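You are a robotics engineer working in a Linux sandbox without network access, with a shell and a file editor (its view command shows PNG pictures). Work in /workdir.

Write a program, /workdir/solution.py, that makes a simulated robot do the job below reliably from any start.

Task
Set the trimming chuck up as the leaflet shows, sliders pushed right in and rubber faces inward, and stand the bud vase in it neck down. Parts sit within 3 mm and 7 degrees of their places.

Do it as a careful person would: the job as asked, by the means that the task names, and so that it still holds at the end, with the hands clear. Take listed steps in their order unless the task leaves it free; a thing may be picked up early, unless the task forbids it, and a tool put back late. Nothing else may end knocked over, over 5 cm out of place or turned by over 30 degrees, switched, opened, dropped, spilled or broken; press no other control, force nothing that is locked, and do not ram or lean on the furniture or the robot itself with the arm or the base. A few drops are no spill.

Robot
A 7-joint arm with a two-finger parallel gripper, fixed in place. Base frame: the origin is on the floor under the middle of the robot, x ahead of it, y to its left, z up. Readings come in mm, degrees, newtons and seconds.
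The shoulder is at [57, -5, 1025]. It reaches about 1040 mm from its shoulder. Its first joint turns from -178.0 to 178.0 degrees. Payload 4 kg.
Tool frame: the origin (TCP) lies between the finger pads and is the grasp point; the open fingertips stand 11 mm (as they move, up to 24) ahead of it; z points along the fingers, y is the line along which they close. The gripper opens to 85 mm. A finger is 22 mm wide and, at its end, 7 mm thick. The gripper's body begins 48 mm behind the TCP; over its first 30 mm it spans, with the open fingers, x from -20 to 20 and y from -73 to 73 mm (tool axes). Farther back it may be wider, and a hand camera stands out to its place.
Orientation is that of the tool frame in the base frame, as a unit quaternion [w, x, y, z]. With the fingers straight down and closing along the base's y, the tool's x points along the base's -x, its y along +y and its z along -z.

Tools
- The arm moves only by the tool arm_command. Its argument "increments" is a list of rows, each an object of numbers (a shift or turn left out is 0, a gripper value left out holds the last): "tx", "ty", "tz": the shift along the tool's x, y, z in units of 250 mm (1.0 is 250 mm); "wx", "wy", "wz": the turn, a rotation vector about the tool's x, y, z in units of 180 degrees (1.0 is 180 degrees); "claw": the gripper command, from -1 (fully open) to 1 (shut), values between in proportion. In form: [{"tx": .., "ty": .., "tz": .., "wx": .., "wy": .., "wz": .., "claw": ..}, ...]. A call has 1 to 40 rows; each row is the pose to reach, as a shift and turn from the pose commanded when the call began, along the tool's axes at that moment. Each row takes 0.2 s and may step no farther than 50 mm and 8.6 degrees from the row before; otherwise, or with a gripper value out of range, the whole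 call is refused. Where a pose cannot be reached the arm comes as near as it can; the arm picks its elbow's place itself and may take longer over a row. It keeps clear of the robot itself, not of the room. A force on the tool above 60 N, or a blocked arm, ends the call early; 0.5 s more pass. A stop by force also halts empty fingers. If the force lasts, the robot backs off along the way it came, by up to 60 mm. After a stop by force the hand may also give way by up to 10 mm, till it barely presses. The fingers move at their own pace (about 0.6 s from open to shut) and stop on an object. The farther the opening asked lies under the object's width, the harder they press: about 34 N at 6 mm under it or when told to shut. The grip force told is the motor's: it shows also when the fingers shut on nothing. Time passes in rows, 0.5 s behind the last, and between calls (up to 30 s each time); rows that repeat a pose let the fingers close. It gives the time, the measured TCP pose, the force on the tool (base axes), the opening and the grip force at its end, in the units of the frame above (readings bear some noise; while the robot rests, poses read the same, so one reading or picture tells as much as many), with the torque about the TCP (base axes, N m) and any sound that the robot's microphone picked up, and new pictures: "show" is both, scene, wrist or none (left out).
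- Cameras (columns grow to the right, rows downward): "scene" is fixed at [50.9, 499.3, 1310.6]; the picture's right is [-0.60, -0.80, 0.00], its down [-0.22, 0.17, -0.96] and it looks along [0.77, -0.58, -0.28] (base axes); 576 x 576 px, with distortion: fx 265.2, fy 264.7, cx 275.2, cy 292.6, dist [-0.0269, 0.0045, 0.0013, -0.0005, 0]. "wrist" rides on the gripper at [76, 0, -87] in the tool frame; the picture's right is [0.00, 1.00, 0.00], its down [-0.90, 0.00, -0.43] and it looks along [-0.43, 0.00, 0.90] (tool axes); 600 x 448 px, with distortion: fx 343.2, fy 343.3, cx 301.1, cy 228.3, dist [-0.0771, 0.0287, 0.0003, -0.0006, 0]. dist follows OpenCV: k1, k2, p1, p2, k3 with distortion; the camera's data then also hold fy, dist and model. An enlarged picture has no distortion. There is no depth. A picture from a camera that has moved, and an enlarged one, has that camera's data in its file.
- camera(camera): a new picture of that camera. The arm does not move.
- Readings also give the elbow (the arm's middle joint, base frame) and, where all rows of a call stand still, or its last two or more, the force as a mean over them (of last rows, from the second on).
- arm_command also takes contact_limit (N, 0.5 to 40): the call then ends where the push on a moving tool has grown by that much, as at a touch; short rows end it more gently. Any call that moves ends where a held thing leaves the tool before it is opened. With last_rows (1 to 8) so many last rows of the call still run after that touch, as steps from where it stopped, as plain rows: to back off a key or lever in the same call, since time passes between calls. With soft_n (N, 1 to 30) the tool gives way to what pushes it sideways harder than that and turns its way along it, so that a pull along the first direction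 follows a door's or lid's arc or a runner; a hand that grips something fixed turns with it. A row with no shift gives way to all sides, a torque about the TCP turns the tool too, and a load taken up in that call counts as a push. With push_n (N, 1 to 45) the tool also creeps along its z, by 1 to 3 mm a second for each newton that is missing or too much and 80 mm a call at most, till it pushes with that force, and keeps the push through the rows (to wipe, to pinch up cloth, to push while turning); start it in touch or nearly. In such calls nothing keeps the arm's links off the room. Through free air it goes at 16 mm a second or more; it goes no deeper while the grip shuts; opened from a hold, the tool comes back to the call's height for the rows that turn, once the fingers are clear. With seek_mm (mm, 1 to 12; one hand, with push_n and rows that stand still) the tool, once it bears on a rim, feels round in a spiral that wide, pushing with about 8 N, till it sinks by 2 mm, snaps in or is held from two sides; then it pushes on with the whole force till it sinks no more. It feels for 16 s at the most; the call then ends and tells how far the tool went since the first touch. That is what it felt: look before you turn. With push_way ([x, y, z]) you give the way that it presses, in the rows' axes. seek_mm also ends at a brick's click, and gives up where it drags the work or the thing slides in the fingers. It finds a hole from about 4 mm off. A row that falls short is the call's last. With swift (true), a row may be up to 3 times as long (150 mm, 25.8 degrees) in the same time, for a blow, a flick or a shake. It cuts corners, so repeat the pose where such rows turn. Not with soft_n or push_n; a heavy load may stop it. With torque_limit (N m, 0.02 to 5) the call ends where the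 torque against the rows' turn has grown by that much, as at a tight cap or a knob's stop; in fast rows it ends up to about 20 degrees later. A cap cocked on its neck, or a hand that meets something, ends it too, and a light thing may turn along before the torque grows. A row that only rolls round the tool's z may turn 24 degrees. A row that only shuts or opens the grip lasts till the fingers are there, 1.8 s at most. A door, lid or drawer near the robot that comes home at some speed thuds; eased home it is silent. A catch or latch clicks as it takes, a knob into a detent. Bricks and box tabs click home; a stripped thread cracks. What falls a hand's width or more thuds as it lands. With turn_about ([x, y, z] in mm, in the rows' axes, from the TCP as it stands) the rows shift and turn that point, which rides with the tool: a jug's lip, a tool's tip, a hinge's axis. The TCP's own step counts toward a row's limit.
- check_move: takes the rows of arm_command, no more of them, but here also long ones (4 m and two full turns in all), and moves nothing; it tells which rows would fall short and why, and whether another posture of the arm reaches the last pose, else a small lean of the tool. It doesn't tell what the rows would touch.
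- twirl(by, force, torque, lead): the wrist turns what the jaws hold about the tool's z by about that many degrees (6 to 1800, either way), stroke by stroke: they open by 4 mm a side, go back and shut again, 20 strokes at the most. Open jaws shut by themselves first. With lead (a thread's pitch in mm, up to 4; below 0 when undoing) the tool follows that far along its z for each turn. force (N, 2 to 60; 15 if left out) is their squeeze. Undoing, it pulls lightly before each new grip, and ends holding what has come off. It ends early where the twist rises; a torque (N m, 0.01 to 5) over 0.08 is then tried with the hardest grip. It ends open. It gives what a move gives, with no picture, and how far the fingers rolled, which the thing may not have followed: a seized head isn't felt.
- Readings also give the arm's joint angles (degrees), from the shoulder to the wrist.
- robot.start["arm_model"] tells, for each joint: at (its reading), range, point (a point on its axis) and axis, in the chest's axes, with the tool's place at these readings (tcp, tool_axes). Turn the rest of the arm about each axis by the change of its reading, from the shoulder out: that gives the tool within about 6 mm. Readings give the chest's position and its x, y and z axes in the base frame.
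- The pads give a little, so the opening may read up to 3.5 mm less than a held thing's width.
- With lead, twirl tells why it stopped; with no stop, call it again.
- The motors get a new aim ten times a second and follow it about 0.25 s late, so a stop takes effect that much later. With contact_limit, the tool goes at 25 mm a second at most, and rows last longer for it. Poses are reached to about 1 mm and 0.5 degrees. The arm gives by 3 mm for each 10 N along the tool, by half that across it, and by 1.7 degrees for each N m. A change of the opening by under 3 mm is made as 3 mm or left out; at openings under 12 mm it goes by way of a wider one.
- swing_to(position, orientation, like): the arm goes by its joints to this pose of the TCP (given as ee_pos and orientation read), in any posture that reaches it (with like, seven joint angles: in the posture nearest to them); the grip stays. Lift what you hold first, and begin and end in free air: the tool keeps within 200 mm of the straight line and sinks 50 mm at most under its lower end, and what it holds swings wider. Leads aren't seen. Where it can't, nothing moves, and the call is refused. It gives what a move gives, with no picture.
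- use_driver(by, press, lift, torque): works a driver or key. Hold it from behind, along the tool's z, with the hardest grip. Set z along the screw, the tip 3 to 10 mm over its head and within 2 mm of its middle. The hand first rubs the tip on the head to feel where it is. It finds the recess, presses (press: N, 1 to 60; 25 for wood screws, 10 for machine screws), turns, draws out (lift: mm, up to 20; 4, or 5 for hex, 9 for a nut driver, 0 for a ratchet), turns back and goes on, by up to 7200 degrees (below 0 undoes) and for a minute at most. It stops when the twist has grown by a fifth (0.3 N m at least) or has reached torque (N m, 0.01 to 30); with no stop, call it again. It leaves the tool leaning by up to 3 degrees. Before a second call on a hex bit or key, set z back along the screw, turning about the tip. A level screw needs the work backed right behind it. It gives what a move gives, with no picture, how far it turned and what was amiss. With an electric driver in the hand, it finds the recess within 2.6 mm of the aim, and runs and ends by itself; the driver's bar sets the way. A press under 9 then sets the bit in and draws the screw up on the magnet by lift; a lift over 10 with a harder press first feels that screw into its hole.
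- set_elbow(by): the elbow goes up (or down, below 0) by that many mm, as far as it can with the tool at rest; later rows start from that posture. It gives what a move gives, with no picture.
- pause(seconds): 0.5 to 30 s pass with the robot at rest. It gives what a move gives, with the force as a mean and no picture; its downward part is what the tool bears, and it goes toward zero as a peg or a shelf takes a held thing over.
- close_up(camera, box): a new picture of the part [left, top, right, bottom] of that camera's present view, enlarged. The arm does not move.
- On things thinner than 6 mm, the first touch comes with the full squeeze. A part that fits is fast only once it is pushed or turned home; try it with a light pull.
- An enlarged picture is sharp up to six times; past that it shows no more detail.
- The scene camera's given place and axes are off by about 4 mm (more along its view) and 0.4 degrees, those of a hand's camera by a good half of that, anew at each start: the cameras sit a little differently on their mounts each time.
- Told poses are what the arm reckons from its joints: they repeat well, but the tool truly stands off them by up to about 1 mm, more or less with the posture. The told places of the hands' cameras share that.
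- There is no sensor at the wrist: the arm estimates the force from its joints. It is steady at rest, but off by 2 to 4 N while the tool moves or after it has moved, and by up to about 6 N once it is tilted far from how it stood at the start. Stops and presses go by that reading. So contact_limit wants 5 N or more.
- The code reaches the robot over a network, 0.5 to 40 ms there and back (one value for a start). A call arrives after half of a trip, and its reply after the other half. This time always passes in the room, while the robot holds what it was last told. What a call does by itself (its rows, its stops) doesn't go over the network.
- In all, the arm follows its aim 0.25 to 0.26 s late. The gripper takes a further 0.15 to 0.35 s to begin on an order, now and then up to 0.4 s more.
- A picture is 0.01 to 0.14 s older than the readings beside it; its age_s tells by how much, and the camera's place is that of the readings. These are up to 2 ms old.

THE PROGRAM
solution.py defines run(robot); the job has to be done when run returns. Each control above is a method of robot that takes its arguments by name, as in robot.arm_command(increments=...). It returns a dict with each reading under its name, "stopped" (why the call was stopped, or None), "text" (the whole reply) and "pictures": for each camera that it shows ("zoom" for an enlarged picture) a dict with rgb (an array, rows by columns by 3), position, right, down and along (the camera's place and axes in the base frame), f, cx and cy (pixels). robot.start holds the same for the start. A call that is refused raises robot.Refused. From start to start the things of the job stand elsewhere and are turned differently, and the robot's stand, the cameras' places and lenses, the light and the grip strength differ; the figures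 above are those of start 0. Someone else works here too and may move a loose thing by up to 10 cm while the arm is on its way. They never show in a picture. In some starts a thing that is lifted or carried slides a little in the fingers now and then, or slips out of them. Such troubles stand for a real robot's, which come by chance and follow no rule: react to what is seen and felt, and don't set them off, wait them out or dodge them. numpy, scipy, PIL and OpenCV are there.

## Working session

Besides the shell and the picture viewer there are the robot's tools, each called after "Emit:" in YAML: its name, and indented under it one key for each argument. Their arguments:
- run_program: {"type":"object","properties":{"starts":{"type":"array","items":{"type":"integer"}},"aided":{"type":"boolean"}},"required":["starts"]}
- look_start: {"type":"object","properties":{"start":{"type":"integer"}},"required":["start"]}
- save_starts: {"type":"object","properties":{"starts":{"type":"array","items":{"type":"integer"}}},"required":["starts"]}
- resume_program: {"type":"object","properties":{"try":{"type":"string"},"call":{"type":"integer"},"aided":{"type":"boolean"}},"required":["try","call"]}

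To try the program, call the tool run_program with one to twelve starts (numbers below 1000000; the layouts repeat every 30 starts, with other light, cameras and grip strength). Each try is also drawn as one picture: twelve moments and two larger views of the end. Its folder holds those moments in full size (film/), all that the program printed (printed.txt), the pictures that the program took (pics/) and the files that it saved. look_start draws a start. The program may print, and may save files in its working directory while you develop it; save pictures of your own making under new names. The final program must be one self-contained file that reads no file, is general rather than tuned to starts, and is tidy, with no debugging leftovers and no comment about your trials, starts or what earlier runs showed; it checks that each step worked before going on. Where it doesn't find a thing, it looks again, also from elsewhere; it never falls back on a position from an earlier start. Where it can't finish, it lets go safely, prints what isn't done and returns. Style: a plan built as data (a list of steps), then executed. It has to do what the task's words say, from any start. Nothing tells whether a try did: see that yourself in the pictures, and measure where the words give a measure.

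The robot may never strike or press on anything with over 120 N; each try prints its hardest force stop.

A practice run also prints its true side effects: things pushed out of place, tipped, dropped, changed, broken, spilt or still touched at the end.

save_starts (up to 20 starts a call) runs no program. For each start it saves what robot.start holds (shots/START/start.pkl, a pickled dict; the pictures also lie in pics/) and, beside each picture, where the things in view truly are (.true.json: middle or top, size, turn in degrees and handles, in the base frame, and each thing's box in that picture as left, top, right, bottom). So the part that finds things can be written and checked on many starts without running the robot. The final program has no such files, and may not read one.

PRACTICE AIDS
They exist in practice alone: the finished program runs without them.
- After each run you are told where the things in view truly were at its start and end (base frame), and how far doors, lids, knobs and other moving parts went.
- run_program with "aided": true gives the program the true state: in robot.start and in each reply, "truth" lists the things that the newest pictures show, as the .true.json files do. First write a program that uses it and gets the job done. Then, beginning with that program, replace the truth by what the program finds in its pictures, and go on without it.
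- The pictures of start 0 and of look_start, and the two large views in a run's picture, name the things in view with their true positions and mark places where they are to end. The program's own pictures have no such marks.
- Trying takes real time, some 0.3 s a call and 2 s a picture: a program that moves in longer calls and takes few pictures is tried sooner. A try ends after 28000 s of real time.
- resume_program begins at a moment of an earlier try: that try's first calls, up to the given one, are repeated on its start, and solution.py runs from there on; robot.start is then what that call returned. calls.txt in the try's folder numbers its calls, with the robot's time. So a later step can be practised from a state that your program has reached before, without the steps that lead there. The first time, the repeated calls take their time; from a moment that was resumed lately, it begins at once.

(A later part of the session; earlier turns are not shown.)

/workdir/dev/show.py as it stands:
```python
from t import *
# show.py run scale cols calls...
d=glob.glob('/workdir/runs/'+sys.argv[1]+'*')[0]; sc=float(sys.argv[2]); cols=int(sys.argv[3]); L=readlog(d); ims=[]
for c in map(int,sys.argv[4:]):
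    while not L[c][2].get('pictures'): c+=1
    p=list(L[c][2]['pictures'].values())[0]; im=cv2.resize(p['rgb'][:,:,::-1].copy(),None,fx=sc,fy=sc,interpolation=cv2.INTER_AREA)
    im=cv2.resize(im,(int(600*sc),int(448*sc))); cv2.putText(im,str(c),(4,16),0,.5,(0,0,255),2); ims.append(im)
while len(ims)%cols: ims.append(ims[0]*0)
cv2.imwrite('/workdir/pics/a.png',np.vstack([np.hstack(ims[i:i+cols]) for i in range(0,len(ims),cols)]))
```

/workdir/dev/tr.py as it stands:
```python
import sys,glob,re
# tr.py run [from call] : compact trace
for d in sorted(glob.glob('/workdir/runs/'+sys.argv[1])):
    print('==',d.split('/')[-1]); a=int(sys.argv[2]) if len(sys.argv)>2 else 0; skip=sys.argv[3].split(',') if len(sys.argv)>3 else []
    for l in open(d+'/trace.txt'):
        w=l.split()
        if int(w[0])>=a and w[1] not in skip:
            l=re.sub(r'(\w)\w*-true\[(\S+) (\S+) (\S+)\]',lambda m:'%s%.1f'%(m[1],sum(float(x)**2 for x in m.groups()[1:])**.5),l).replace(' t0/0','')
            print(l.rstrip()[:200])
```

Emit:
run_program:
  starts: [19,0,3]
  aided: true

```text
start 19: the program ran to its end; ended at 409 s after 278 calls; force stops 0; side effects: none; picture: runs/026_start19/film.png
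truly, at the start (base frame, mm): chuck plate middle [558.0, 3.0, 753.0], turned -88.0 degrees; chuck slider middle [394.0, 55.0, 758.0], turned -162.0 degrees; square rod middle [440.0, -172.0, 781.0], turned -112.0 degrees; chuck jaw middle [386.0, 233.0, 754.0], turned 150.0 degrees; chuck slider middle [634.0, 185.0, 758.0], turned -90.0 degrees; square rod middle [426.0, -206.0, 781.0], turned -112.0 degrees; chuck jaw middle [460.0, 237.0, 754.0], turned 99.0 degrees; chuck slider middle [535.0, 177.0, 758.0], turned 16.0 degrees; square rod middle [412.0, -239.0, 781.0], turned -112.0 degrees; chuck jaw middle [629.0, 251.0, 754.0], turned -112.0 degrees; upturned bud vase middle [565.0, -212.0, 793.0], turned -118.0 degrees
truly, at the end (base frame, mm): chuck plate middle [558.0, 3.0, 753.0], turned -88.0 degrees; chuck slider middle [502.0, 2.0, 770.0], turned -178.0 degrees; square rod middle [585.0, 52.0, 803.0], turned -28.0 degrees; chuck jaw middle [511.0, 3.0, 836.0], turned -178.0 degrees; chuck slider middle [588.0, -44.0, 770.0], turned 122.0 degrees; chuck jaw middle [581.0, 44.0, 836.0], turned 62.0 degrees; chuck slider middle [585.0, 53.0, 770.0], turned 62.0 degrees; square rod middle [502.0, 2.0, 803.0], turned 92.0 degrees; chuck jaw middle [584.0, -37.0, 836.0], turned -58.0 degrees; upturned bud vase middle [558.0, 3.0, 820.0], turned -121.0 degrees; bisque collar middle [528.0, -171.0, 755.0], turned -90.0 degrees; leaflet middle [827.0, 32.0, 873.0], turned -92.0 degrees; rod block middle [425.0, -205.0, 752.0], turned -112.0 degrees
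Trouble: practice drop of a rod.
Done: the chuck is set up and the vase stands in it.

start 0: the program ran to its end; ended at 1652 s after 790 calls; force stops 0; side effects: none; picture: runs/026_start0/film.png
truly, at the start (base frame, mm): chuck plate middle [720.0, 105.0, 753.0], turned -90.0 degrees; chuck slider middle [649.0, 336.0, 758.0], turned 144.0 degrees; square rod middle [578.0, -98.0, 781.0], turned -80.0 degrees; chuck jaw middle [571.0, 279.0, 754.0], turned 166.0 degrees; chuck slider middle [627.0, 279.0, 758.0], turned -1.0 degrees; square rod middle [585.0, -134.0, 781.0], turned -80.0 degrees; chuck jaw middle [727.0, 342.0, 754.0], turned 91.0 degrees; chuck slider middle [800.0, 269.0, 758.0], turned 52.0 degrees; square rod middle [591.0, -169.0, 781.0], turned -80.0 degrees; chuck jaw middle [556.0, 94.0, 754.0], turned -78.0 degrees; upturned bud vase middle [731.0, -120.0, 793.0], turned -54.0 degrees; red thumb nut middle [660.0, -365.0, 876.0], turned -90.0 degrees; rod block middle [585.0, -134.0, 752.0], turned -80.0 degrees; brush bridge middle [660.0, -450.0, 853.0], turned -90.0 degrees; new screen middle [660.0, -450.0, 827.0], turned -90.0 degrees; red thumb nut middle [660.0, -535.0, 876.0], turned -90.0 degrees
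truly, at the end (base frame, mm): chuck plate middle [720.0, 105.0, 753.0], turned -90.0 degrees; chuck slider middle [748.0, 154.0, 770.0], turned -120.0 degrees; square rod middle [748.0, 154.0, 803.0], turned 60.0 degrees; chuck jaw middle [571.0, 279.0, 754.0], turned 166.0 degrees; chuck slider middle [664.0, 104.0, 770.0], turned 0.0 degrees; square rod middle [664.0, 104.0, 803.0], turned -90.0 degrees; chuck jaw middle [727.0, 342.0, 754.0], turned 91.0 degrees; chuck slider middle [749.0, 57.0, 770.0], turned -60.0 degrees; square rod middle [611.0, -123.0, 745.0], turned 10.0 degrees; chuck jaw middle [556.0, 94.0, 754.0], turned -78.0 degrees; upturned bud vase middle [731.0, -120.0, 793.0], turned -54.0 degrees; rod block middle [583.0, -134.0, 752.0], turned -80.0 degrees; bisque collar middle [696.0, -73.0, 755.0], turned -85.0 degrees; red thumb nut middle [660.0, -365.0, 876.0], turned -90.0 degrees; torn screen middle [750.0, -270.0, 760.0], turned -90.0 degrees; brush bridge middle [660.0, -450.0, 853.0], turned -90.0 degrees
Trouble: practice drop of a rod.
Trouble: no rod can be reached.
Trouble: no rod can be reached.
Trouble: no rod can be reached.
Trouble: no rod can be reached.
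Trouble: no rod can be reached.
Trouble: no loose rod is in sight.
Trouble: no rod can be reached.
Trouble: no loose rod is in sight.
Trouble: no rod can be reached.
Trouble: no loose rod is in sight.
Trouble: no rod can be reached.
Trouble: no rod can be reached.
Trouble: no rod can be reached.
Not done: stand a rod in slider 3; put a jaw on rod 1, rubber face inward; put a jaw on rod 2, rubber face inward; put a jaw on rod 3, rubber face inward; stand the vase neck down between the jaws

start 3: the program ran to its end; ended at 454 s after 295 calls; force stops 0; side effects: none; picture: runs/026_start3/film.png
truly, at the start (base frame, mm): chuck plate middle [620.0, 155.0, 753.0], turned -90.0 degrees; chuck slider middle [572.0, 392.0, 758.0], turned -143.0 degrees; square rod middle [487.0, -37.0, 781.0], turned -103.0 degrees; chuck jaw middle [429.0, 232.0, 754.0], turned 18.0 degrees; chuck slider middle [548.0, 319.0, 758.0], turned 55.0 degrees; square rod middle [479.0, -72.0, 781.0], turned -103.0 degrees; chuck jaw middle [479.0, 360.0, 754.0], turned -127.0 degrees; chuck slider middle [638.0, 326.0, 758.0], turned 32.0 degrees; square rod middle [471.0, -107.0, 781.0], turned -103.0 degrees; chuck jaw middle [719.0, 350.0, 754.0], turned 35.0 degrees; upturned bud vase middle [769.0, -79.0, 793.0], turned -8.0 degrees; rod block middle [479.0, -72.0, 752.0], turned -103.0 degrees
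truly, at the end (base frame, mm): chuck plate middle [620.0, 155.0, 753.0], turned -90.0 degrees; chuck slider middle [564.0, 156.0, 770.0], turned -180.0 degrees; square rod middle [564.0, 156.0, 803.0], turned -90.0 degrees; chuck jaw middle [644.0, 195.0, 836.0], turned 60.0 degrees; chuck slider middle [648.0, 107.0, 770.0], turned -60.0 degrees; chuck jaw middle [573.0, 156.0, 836.0], turned -180.0 degrees; chuck slider middle [648.0, 204.0, 770.0], turned 60.0 degrees; chuck jaw middle [643.0, 115.0, 836.0], turned -60.0 degrees; upturned bud vase middle [619.0, 155.0, 820.0], turned -12.0 degrees; leaflet middle [860.0, 216.0, 873.0], turned -91.0 degrees; bisque collar middle [645.0, -40.0, 755.0], turned -90.0 degrees; rod block middle [479.0, -72.0, 752.0], turned -103.0 degrees
Trouble: practice drop of a rod.
Done: the chuck is set up and the vase stands in it.
```

```bash
cd /workdir/dev; for s in 19 3; do grep -h 'closer\|choose.*width 10\|way out\|drag' ../runs/026_start$s/trace.txt | cut -c1-130; done; python3 tr.py 026_start0 140 inspect,plate,ref,hold,lowered,confirm,rods,survey,fallen,STEP,look,gripped | sed -n 1,40p; c=$(grep closer ../runs/026_start0/trace.txt | tail -1 | cut -c1-3); python3 show.py 026_start0 0.62 3 $((c-5)) $((c-3)) $((c-1))
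```

```text
108 choose [412.5 -238.4 780.7] cost 0.00 0.00 width 10 lean 0.00 None
154 closer 3 0.90 rod-true[0.2 1.1 -0.6] t90/90
154 choose [425.7 -205.0 780.4] cost 0.00 0.00 width 10 lean 0.00 None
171 choose [439.4 -171.7 780.4] cost 0.00 0.00 width 10 lean 0.00 None
187 choose [475.2 -210.9 744.4] cost 3.45 3.21 width 10 lean 60.00 None
104 choose [471.1 -106.3 779.8] cost 0.00 0.00 width 10 lean 0.00 None
145 closer 3 0.76 rod-true[0.8 1.0 -0.9] t90/90
152 closer 3 0.83 rod-true[0.7 0.5 -0.9] t90/90
152 choose [479.0 -71.4 780.1] cost 0.00 0.00 width 10 lean 0.00 None
169 choose [487.2 -36.3 780.1] cost 0.00 0.00 width 10 lean 0.00 None
193 choose [566.7 -5.5 744.1] cost 1.83 7.90 width 10 lean 90.00 [467.5 -217.5 744.3]
204 choose [467.5 -217.5 744.3] cost 2.15 3.75 width 10 lean 60.00 None
== 026_start0
147 closer 3 0.61 r0.7 t90/90
154 closer 3 0.71 r1.8 t89/90
154 choose [578.4 -98.5 781.4] cost 0.38 0.38 width 10 lean 15.00 None
170 choose [584.7 -134.0 781.4] cost 0.00 0.00 width 10 lean 0.00 None
187 way out inf None None
187 TROUBLE no rod can be reached
218 closer 3 0.66 r2.4 t89/90
224 closer 3 0.68 r1.5 t90/90
224 way out inf None None
224 TROUBLE no rod can be reached
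257 closer 3 0.68 r1.4 t90/90
263 closer 3 0.63 r1.4 t90/90
263 way out inf None None
263 TROUBLE no rod can be reached
295 closer 3 0.62 r1.4 t90/90
303 closer 3 0.65 r1.4 t90/90
331 closer 3 0.68 r1.4 t90/90
338 closer 3 0.67 r1.4 t90/90
338 way out inf None None
338 TROUBLE no rod can be reached
371 closer 3 0.67 r1.3 t89/90
377 closer 3 0.63 r1.4 t90/90
377 way out inf None None
377 TROUBLE no rod can be reached
410 closer 3 0.63 r1.4 t90/90
418 closer 3 0.62 r1.4 t90/90
444 closer 3 0.65 r1.5 t90/90
450 closer 3 0.65 r1.5 t90/90
450 TROUBLE no loose rod is in sight
482 closer 3 0.62 r1.4 t90/90
489 closer 3 0.68 r1.6 t90/90
489 way out inf None None
489 TROUBLE no rod can be reached
521 closer 3 0.65 r1.4 t90/90
528 closer 3 0.62 r1.4 t90/90
552 closer 3 0.66 r1.5 t90/90
559 closer 3 0.65 r1.4 t90/90
559 TROUBLE no loose rod is in sight
591 closer 3 0.66 r1.5 t90/90
```

View /workdir/pics/a.png

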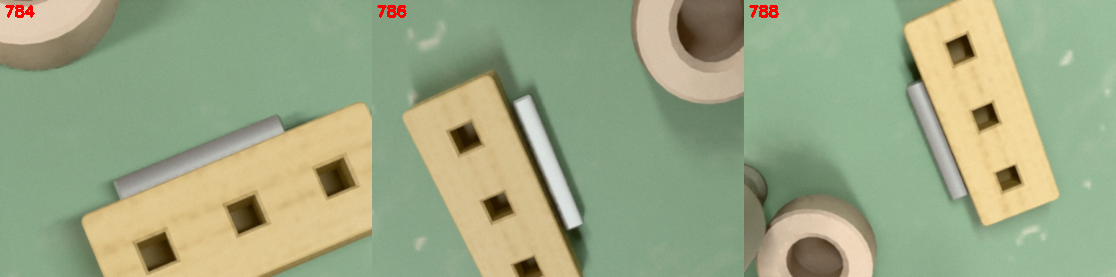

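```bash
cd /workdir; ls; ls dev dev/src; wc -l dev/src/*; ls runs | tail -20
```

```text
dev
pics
runs
shots
solution.py
start0
truth.txt
dev:
arm0.py
b1.py
base.py
build.py
c1.py
calls.py
chk.py
colours.py
drop.py
ed.py
ev.py
f1.py
f2.py
f3.py
f4.py
f5.py
f6.py
geo_hole.py
geo_parts.py
geo_plate.py
h1.py
h2.sh
hand_view.py
j1.py
log.py
mont.py
mv.py
r1.py
r2.py
rp.py
s1.py
s2.py
show.py
sol.py
src
src_bak_021
t.py
t1.py
t2.py
t3.py
t4.py
tr.py
vf.py
vis.py

dev/src:
1_frames.py
2_shapes.py
3_vision.py
4_finders.py
5_reach.py
6_planner.py
7_arm.py
8_job.py
   68 dev/src/1_frames.py
  234 dev/src/2_shapes.py
  240 dev/src/3_vision.py
  261 dev/src/4_finders.py
   61 dev/src/5_reach.py
  167 dev/src/6_planner.py
   88 dev/src/7_arm.py
  563 dev/src/8_job.py
 1682 total
019_start27
020_start0
020_start16
020_start19
020_start22
020_start25
021_start0
021_start16
021_start19
021_start22
022_start19
023_start19
023_start22
023_start25
023_start3
024_start19
025_start19
026_start0
026_start19
026_start3
```

```bash
cd /workdir/dev/src; cat 1_frames.py 2_shapes.py
```

```text
"""Sets up the trimming chuck (sliders, rods, jaws) and stands the bud vase in it, neck down.

Lengths are in mm and angles in degrees. A pose is a 4 x 4 matrix, in the base frame unless said.
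The wrist camera finds the parts by fitting their shapes to its pictures; PLAN, at the end of the
file, lists the steps.
"""
from dataclasses import dataclass
from functools import cached_property, lru_cache
from itertools import product
from typing import Callable, NamedTuple

import cv2
import numpy as np
from numpy.linalg import inv, norm
from scipy import ndimage
from scipy.spatial import ConvexHull
from scipy.spatial.transform import Rotation


class Trouble(Exception):
    """A step did not go as it should."""


# ---------------------------------------------------------------------------------------- poses

def frame(rotation=np.eye(3), origin=(0, 0, 0)):
    pose = np.eye(4)
    pose[:3, :3], pose[:3, 3] = rotation, origin
    return pose


def shift(x=0.0, y=0.0, z=0.0):
    return frame(origin=(x, y, z))


def spin(vector):
    return frame(cv2.Rodrigues(np.radians(np.asarray(vector, float)))[0])


def turn(x=0.0, y=0.0, z=0.0):
    return spin((x, y, z))


def twist(six):
    return shift(*six[:3]) @ spin(six[3:6])


def rotvec(pose):
    return Rotation.from_matrix(pose[:3, :3]).as_rotvec(degrees=True)


def apply(pose, points):
    return np.asarray(points, float) @ pose[:3, :3].T + pose[:3, 3]


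def wrap(angle):
    return (angle + 180) % 360 - 180


def heading(vector):
    return np.degrees(np.arctan2(vector[1], vector[0]))


def apart(a, b):
    """The distance and the angle between two poses."""
    return norm(a[:3, 3] - b[:3, 3]), norm(rotvec(inv(a) @ b))


# --------------------------------------------------------------------------------------- shapes

def box(x0, x1, y0, y1, z0, z1):
    return np.array(list(product((x0, x1), (y0, y1), (z0, z1))), float)


def rectangle(a, b, x=0.0):
    return [(x + a, b), (x - a, b), (x - a, -b), (x + a, -b)]


def arc(radius, angles):
    return [(radius * np.cos(a), radius * np.sin(a)) for a in np.radians(angles)]


def prism(corners, z0, z1):
    return np.array([(x, y, z) for x, y in corners for z in (z0, z1)], float)


def chain(corners, z, trim=0.0):
    """The edges from corner to corner at one height, each shortened at both ends."""
    points = np.array([(x, y, z) for x, y in corners], float)
    ways = [(b - a) / norm(b - a) for a, b in zip(points, points[1:])]
    return [(a + trim * way, b - trim * way) for a, b, way in zip(points, points[1:], ways)]


def ring(corners, z, trim=0.0):
    return chain(corners + corners[:1], z, trim)


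def posts(corners, z0, z1):
    return [((x, y, z0), (x, y, z1)) for x, y in corners]


def half_spaces(corners):
    return np.unique(ConvexHull(corners).equations.round(6), axis=0)


def yaws(count):
    return [turn(z=360 * k / count) for k in range(count)]


class Shape:
    """A rigid thing: convex pieces with their colours, and the edges that a picture shows of it.

    likes: turns after which it looks the same; rests: turns in which it can lie on a flat top;
    holds: (closing direction about z, width there, point between the pads, bites beyond it).
    """

    def __init__(self, name, pieces, edges, solids=None, likes=None, rests=(), holds=(), spacing=1.5):
        self.name, self.pieces, self.holds = name, pieces, holds
        self.solids = [half_spaces(s) for s in solids or [corners for corners, _ in pieces]]
        self.corners = np.vstack([corners for corners, _ in pieces])
        self.middle = (self.corners.min(0) + self.corners.max(0)) / 2
        self.radius = norm(self.corners - self.middle, axis=1).max()
        self.colour = pieces[0][1]
        self.likes = [shift(*self.middle) @ like @ shift(*-self.middle) for like in likes or [np.eye(4)]]
        self.rests = [self.laid(rest) for rest in [np.eye(4), *rests]]
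        points, tangents = [], []
        for a, b in np.array(edges, float):
            count = max(1, round(norm(b - a) / spacing))
            points += [a + (b - a) * (0.08 + 0.84 * (k + 0.5) / count) for k in range(count)]
            tangents += [(b - a) / norm(b - a)] * count
        self.points, self.tangents = np.array(points), np.array(tangents)

    def laid(self, rotation):
        """The pose with this turn in which the thing lies on the plane z = 0, over the origin."""
        pose = rotation @ shift(*-self.middle)
        return shift(z=-apply(pose, self.corners)[:, 2].min()) @ pose

    def outline(self, eye):
        """Points on the edges that may show from eye, and the edges' directions there."""
        return self.points, self.tangents


class Round(Shape):
    """A thing turned about z, given by its profile of (radius, height)."""

    def __init__(self, name, profile, waist, colour, **rest):
        around = np.arange(0, 360, 15)
        pieces = [(np.array([(x, y, z) for r, z in part for x, y in arc(r, around)]), colour)
                  for part in (profile[waist:], profile[:waist + 1])]
        super().__init__(name, pieces, ring(arc(profile[-1][0], np.arange(0, 360, 6)), profile[-1][1]), **rest)
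        radii, heights = np.array(profile, float).T
        self.heights = np.arange(0.5, heights[-1] - 0.5, 0.05)
        self.radii = ndimage.gaussian_filter1d(np.interp(self.heights, heights, radii), 16, mode='nearest')
        self.solids = [half_spaces(pieces[0][0] * (0.97, 0.97, 1))]

    def outline(self, eye):
        slope = np.gradient(self.radii, self.heights)
        cosine = (self.radii - slope * (self.heights - eye[2])) / max(norm(eye[:2]), 1e-6)
        seen = abs(cosine) < 1
        points, tangents = [self.points], [self.tangents]
        for side in (1, -1):
            angle = np.radians(heading(eye)) + side * np.arccos(cosine[seen])
            outward = np.c_[np.cos(angle), np.sin(angle)]
            rim = np.c_[outward * self.radii[seen, None], self.heights[seen]]
            spaced = np.flatnonzero(np.diff(np.cumsum(norm(np.diff(rim, axis=0), axis=1)) // 2))
            along = np.cross(np.c_[outward, -slope[seen]], rim - eye)[spaced]
            points.append(rim[spaced])
            tangents.append(along / norm(along, axis=1, keepdims=True))
        return np.vstack(points), np.vstack(tangents)


PLATE_RADIUS, PLATE_TOP, HUB_TOP, SLOT_FLOOR = 115.0, 25.25, 27.0, 12.2
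SLOT_MOUTH, SLOT_HOME = 98.0, 56.0            # a slider's distance from the plate's middle
ROD_FOOT, JAW_FOOT, JAW_HOLE = 28.2, 82.2, 8.0
BLOCK_HOLES = [shift(x, 0, 6) for x in (-36, 0, 36)]


def make_plate():
    hub = arc(40 / np.cos(np.pi / 6), np.arange(30, 390, 60))
    rim = arc(114.45, np.linspace(9, 111, 35))
    edges, solids = ring(hub, HUB_TOP), [prism(hub, 0, HUB_TOP)]
    slot = chain(rim, PLATE_TOP) + chain(arc(114.7, np.linspace(-7, 7, 6)), 12.5)
    walls = [prism(rim[::3] + [rim[-1], (113, 15.8), (9.1, 15.8), (-42.8, 105.8)], 0, 25)]
    for side in (1, -1):
        for x0, y0, x1, y1, z in ((40, 11.1, 73, 11.1, 26.5), (40, 18.6, 78, 18.6, 26.8), (78, 15.1, 78, 18.6, 26.8),
                                  (78, 15.8, 113, 15.8, 25), (78, 15.8, 113, 15.8, 12.8)):
            slot += chain([(x0, side * y0), (x1, side * y1)], z)
        walls.append(box(40, 73, side * 11.1, side * 18.6, 22, 26.6))
    for third in yaws(3):
        edges += [apply(third, edge) for edge in slot]
        solids += [apply(third, wall) for wall in walls]
    pieces = [prism(arc(PLATE_RADIUS, np.arange(0, 360, 10)), 0, PLATE_TOP), prism(hub, 0, HUB_TOP)]
    pieces += [apply(third, box(40, 78, -18.6, 18.6, 0, HUB_TOP)) for third in yaws(3)]
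    return Shape('plate', [(piece, 'grey') for piece in pieces], edges, solids, likes=yaws(3), spacing=3.0)


def make_slider():
    edges = (ring(rectangle(15.2, 9.2), 36, 1.5) + ring(rectangle(16, 15), 5, 3) + ring(rectangle(16, 15), 0, 3)
             + ring(rectangle(6.9, 6.9), 36) + ring(rectangle(5.3, 5.3), 34.5) + posts(rectangle(15.6, 9.6), 7, 34))
    foot = box(-16, 16, -15, 15, 0, 5)
    solids = [foot, box(-15.4, 15.4, -9.4, 9.4, 0, 33.5)]
    for side in (1, -1):
        solids += [box(side * 6.3, side * 15.4, -9.4, 9.4, 0, 36), box(-15.4, 15.4, side * 6.3, side * 9.4, 0, 36)]
    return Shape('slider', [(box(-16, 16, -10, 10, 0, 36), 'blue'), (foot, 'blue')], edges, solids, likes=yaws(2),
                 rests=[turn(y=90), turn(x=99.2), turn(x=180)],
                 holds=[(0, 20, (0, 0, 26), (7, 3, -1)), (90, 32, (0, 0, 26), (7, 3, -1))])


def make_rod():
    edges = posts(rectangle(5, 5), 2, 68)
    for half, z in ((4, 0), (5, 1), (5, 69), (4, 70)):
        edges += ring(rectangle(half, half), z)
    solid = np.vstack([box(-5, 5, -5, 5, 1, 69), box(-4, 4, -4, 4, 0, 70)])
    return Shape('rod', [(box(-5, 5, -5, 5, 0, 70), 'steel')], edges, [solid],
                 likes=[yaw @ end for end in (np.eye(4), turn(x=180)) for yaw in yaws(4)], rests=[turn(y=90)],
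                 holds=[(0, 10, (0, 0, height), (10, 6, 2, -0.5, -3.5, -7.5)) for height in (56, 40, 72)])


def make_jaw():
    body = rectangle(16.75, 11, 2.25)
    rubber = np.vstack([box(-19, -14.5, -10.5, 10.5, 0, 20), [(-14.5, 10.5, 28), (-14.5, -10.5, 28)]])
    edges = (ring(rectangle(16.3, 10.55, 2.25), 27.65) + ring(body, 0) + posts(body, 1, 27)
             + ring(rectangle(6.9, 6.9, JAW_HOLE), 0) + posts([(-19, 10.5), (-19, -10.5)], 0, 20)
             + chain([(-19, 10.5), (-19, -10.5)], 0) + chain([(-19, 10.5), (-19, -10.5)], 20))
    pieces = [(prism(body, 0, 28), 'orange'), (rubber, 'dark')]
    return Shape('jaw', pieces, edges, [prism(body, 0, 27.5), rubber],
                 rests=[turn(x=90), turn(x=-90), turn(x=180), turn(y=90), turn(y=-90)],
                 holds=[(0, 22, (3, 0, 14), (7, 3, -1)), (90, 38, (0, 0, 14), (7, 3, -1))])


def make_block():
    edges = ring(rectangle(57.5, 23), 24, 4) + ring(rectangle(57.5, 23), 0, 4)
    for hole in BLOCK_HOLES:
        edges += ring(rectangle(6.7, 6.7, hole[0, 3]), 24)
    return Shape('block', [(box(-57.5, 57.5, -23, 23, 0, 24), 'wood')], edges, likes=yaws(2), spacing=2.5)


def make_vase():
    profile = [(13, 0), (14.5, 1.5), (14.5, 3), (12, 8), (11.5, 24), (13.5, 30), (24, 47), (28, 55), (28, 97.5),
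               (27.1, 100), (25.3, 103), (23.3, 106)]
    return Round('vase', profile, 4, 'pale', likes=yaws(24), rests=[turn(y=90)],
                 holds=[(0, 56, (0, 0, 93), (6, 3)), (0, 56, (0, 0, 76), (12,))])


PLATE, SLIDER, ROD, JAW, BLOCK, VASE = make_plate(), make_slider(), make_rod(), make_jaw(), make_block(), make_vase()
SLIDER_HEAD = Shape('slider', [(box(-16, 16, -10, 10, 14, 36), 'blue')], ring(rectangle(16, 10), 36))    # over the slot


def seat(shape, slot):
    """Where a part belongs, in the plate's frame."""
    along = {SLIDER: shift(SLOT_HOME, 0, SLOT_FLOOR), ROD: shift(SLOT_HOME, 0, ROD_FOOT),
             JAW: shift(SLOT_HOME - JAW_HOLE, 0, JAW_FOOT), VASE: shift(z=HUB_TOP)}
    return turn(z=120 * slot) @ along[shape]


def seated(shape, slot, pose):
    """Whether a part at this pose in the plate's frame is in its place, as closely as pictures tell."""
    goal = seat(shape, slot)
    return (norm(apply(pose, shape.middle) - apply(goal, shape.middle)) < (2.2 if shape is SLIDER else 4)
            and min(apart(pose @ like, goal)[1] for like in shape.likes) < 10)


def fingertip(gap):
    """How far the fingertips stand ahead of the TCP."""
    return min(24.0, 11 + 57.15 * (np.sqrt(1 - (gap / 114.3 - 0.096) ** 2) - 0.76))


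def finger_boxes(gap):
    """Pads, backings and knuckles, in the tool frame."""
    tip, half = fingertip(gap), gap / 2
    return [box(-x, x, side * (half + y0), side * (half + y1), tip - z0, tip - z1) for side in (1, -1)
            for x, y0, y1, z0, z1 in ((11, 0, 7.5, 38, 0), (8, 7, 14, 38, 6), (15, 1, 31, 56, 33))]


def palm_boxes(gap):
    """Links, body, camera and wrist, in the tool frame."""
    wide = 54 + gap / 4
    return [box(-20, 20, -wide, wide, -100, -48), box(-45, 45, -48, 48, -330, -98), box(-52, -27, -20, 20, -120, -76),
            box(35, 102, -26, 26, -129, -76), box(35, 81, -50, 50, -167, -135)]


@dataclass(eq=False)
class Thing:
    shape: Shape
    pose: np.ndarray

    @property
    def middle(self):
        return apply(self.pose, self.shape.middle)

    @property
    def summit(self):
        """The point of its surface over its middle."""
        planes = half_spaces(apply(self.pose, self.shape.corners))
        planes = planes[planes[:, 2] > 0.01]
        return self.middle + (0, 0, (-(planes[:, :3] @ self.middle + planes[:, 3]) / planes[:, 2]).min())

    @property
    def upright(self):
        return self.pose[2, 2] > 0.97
```

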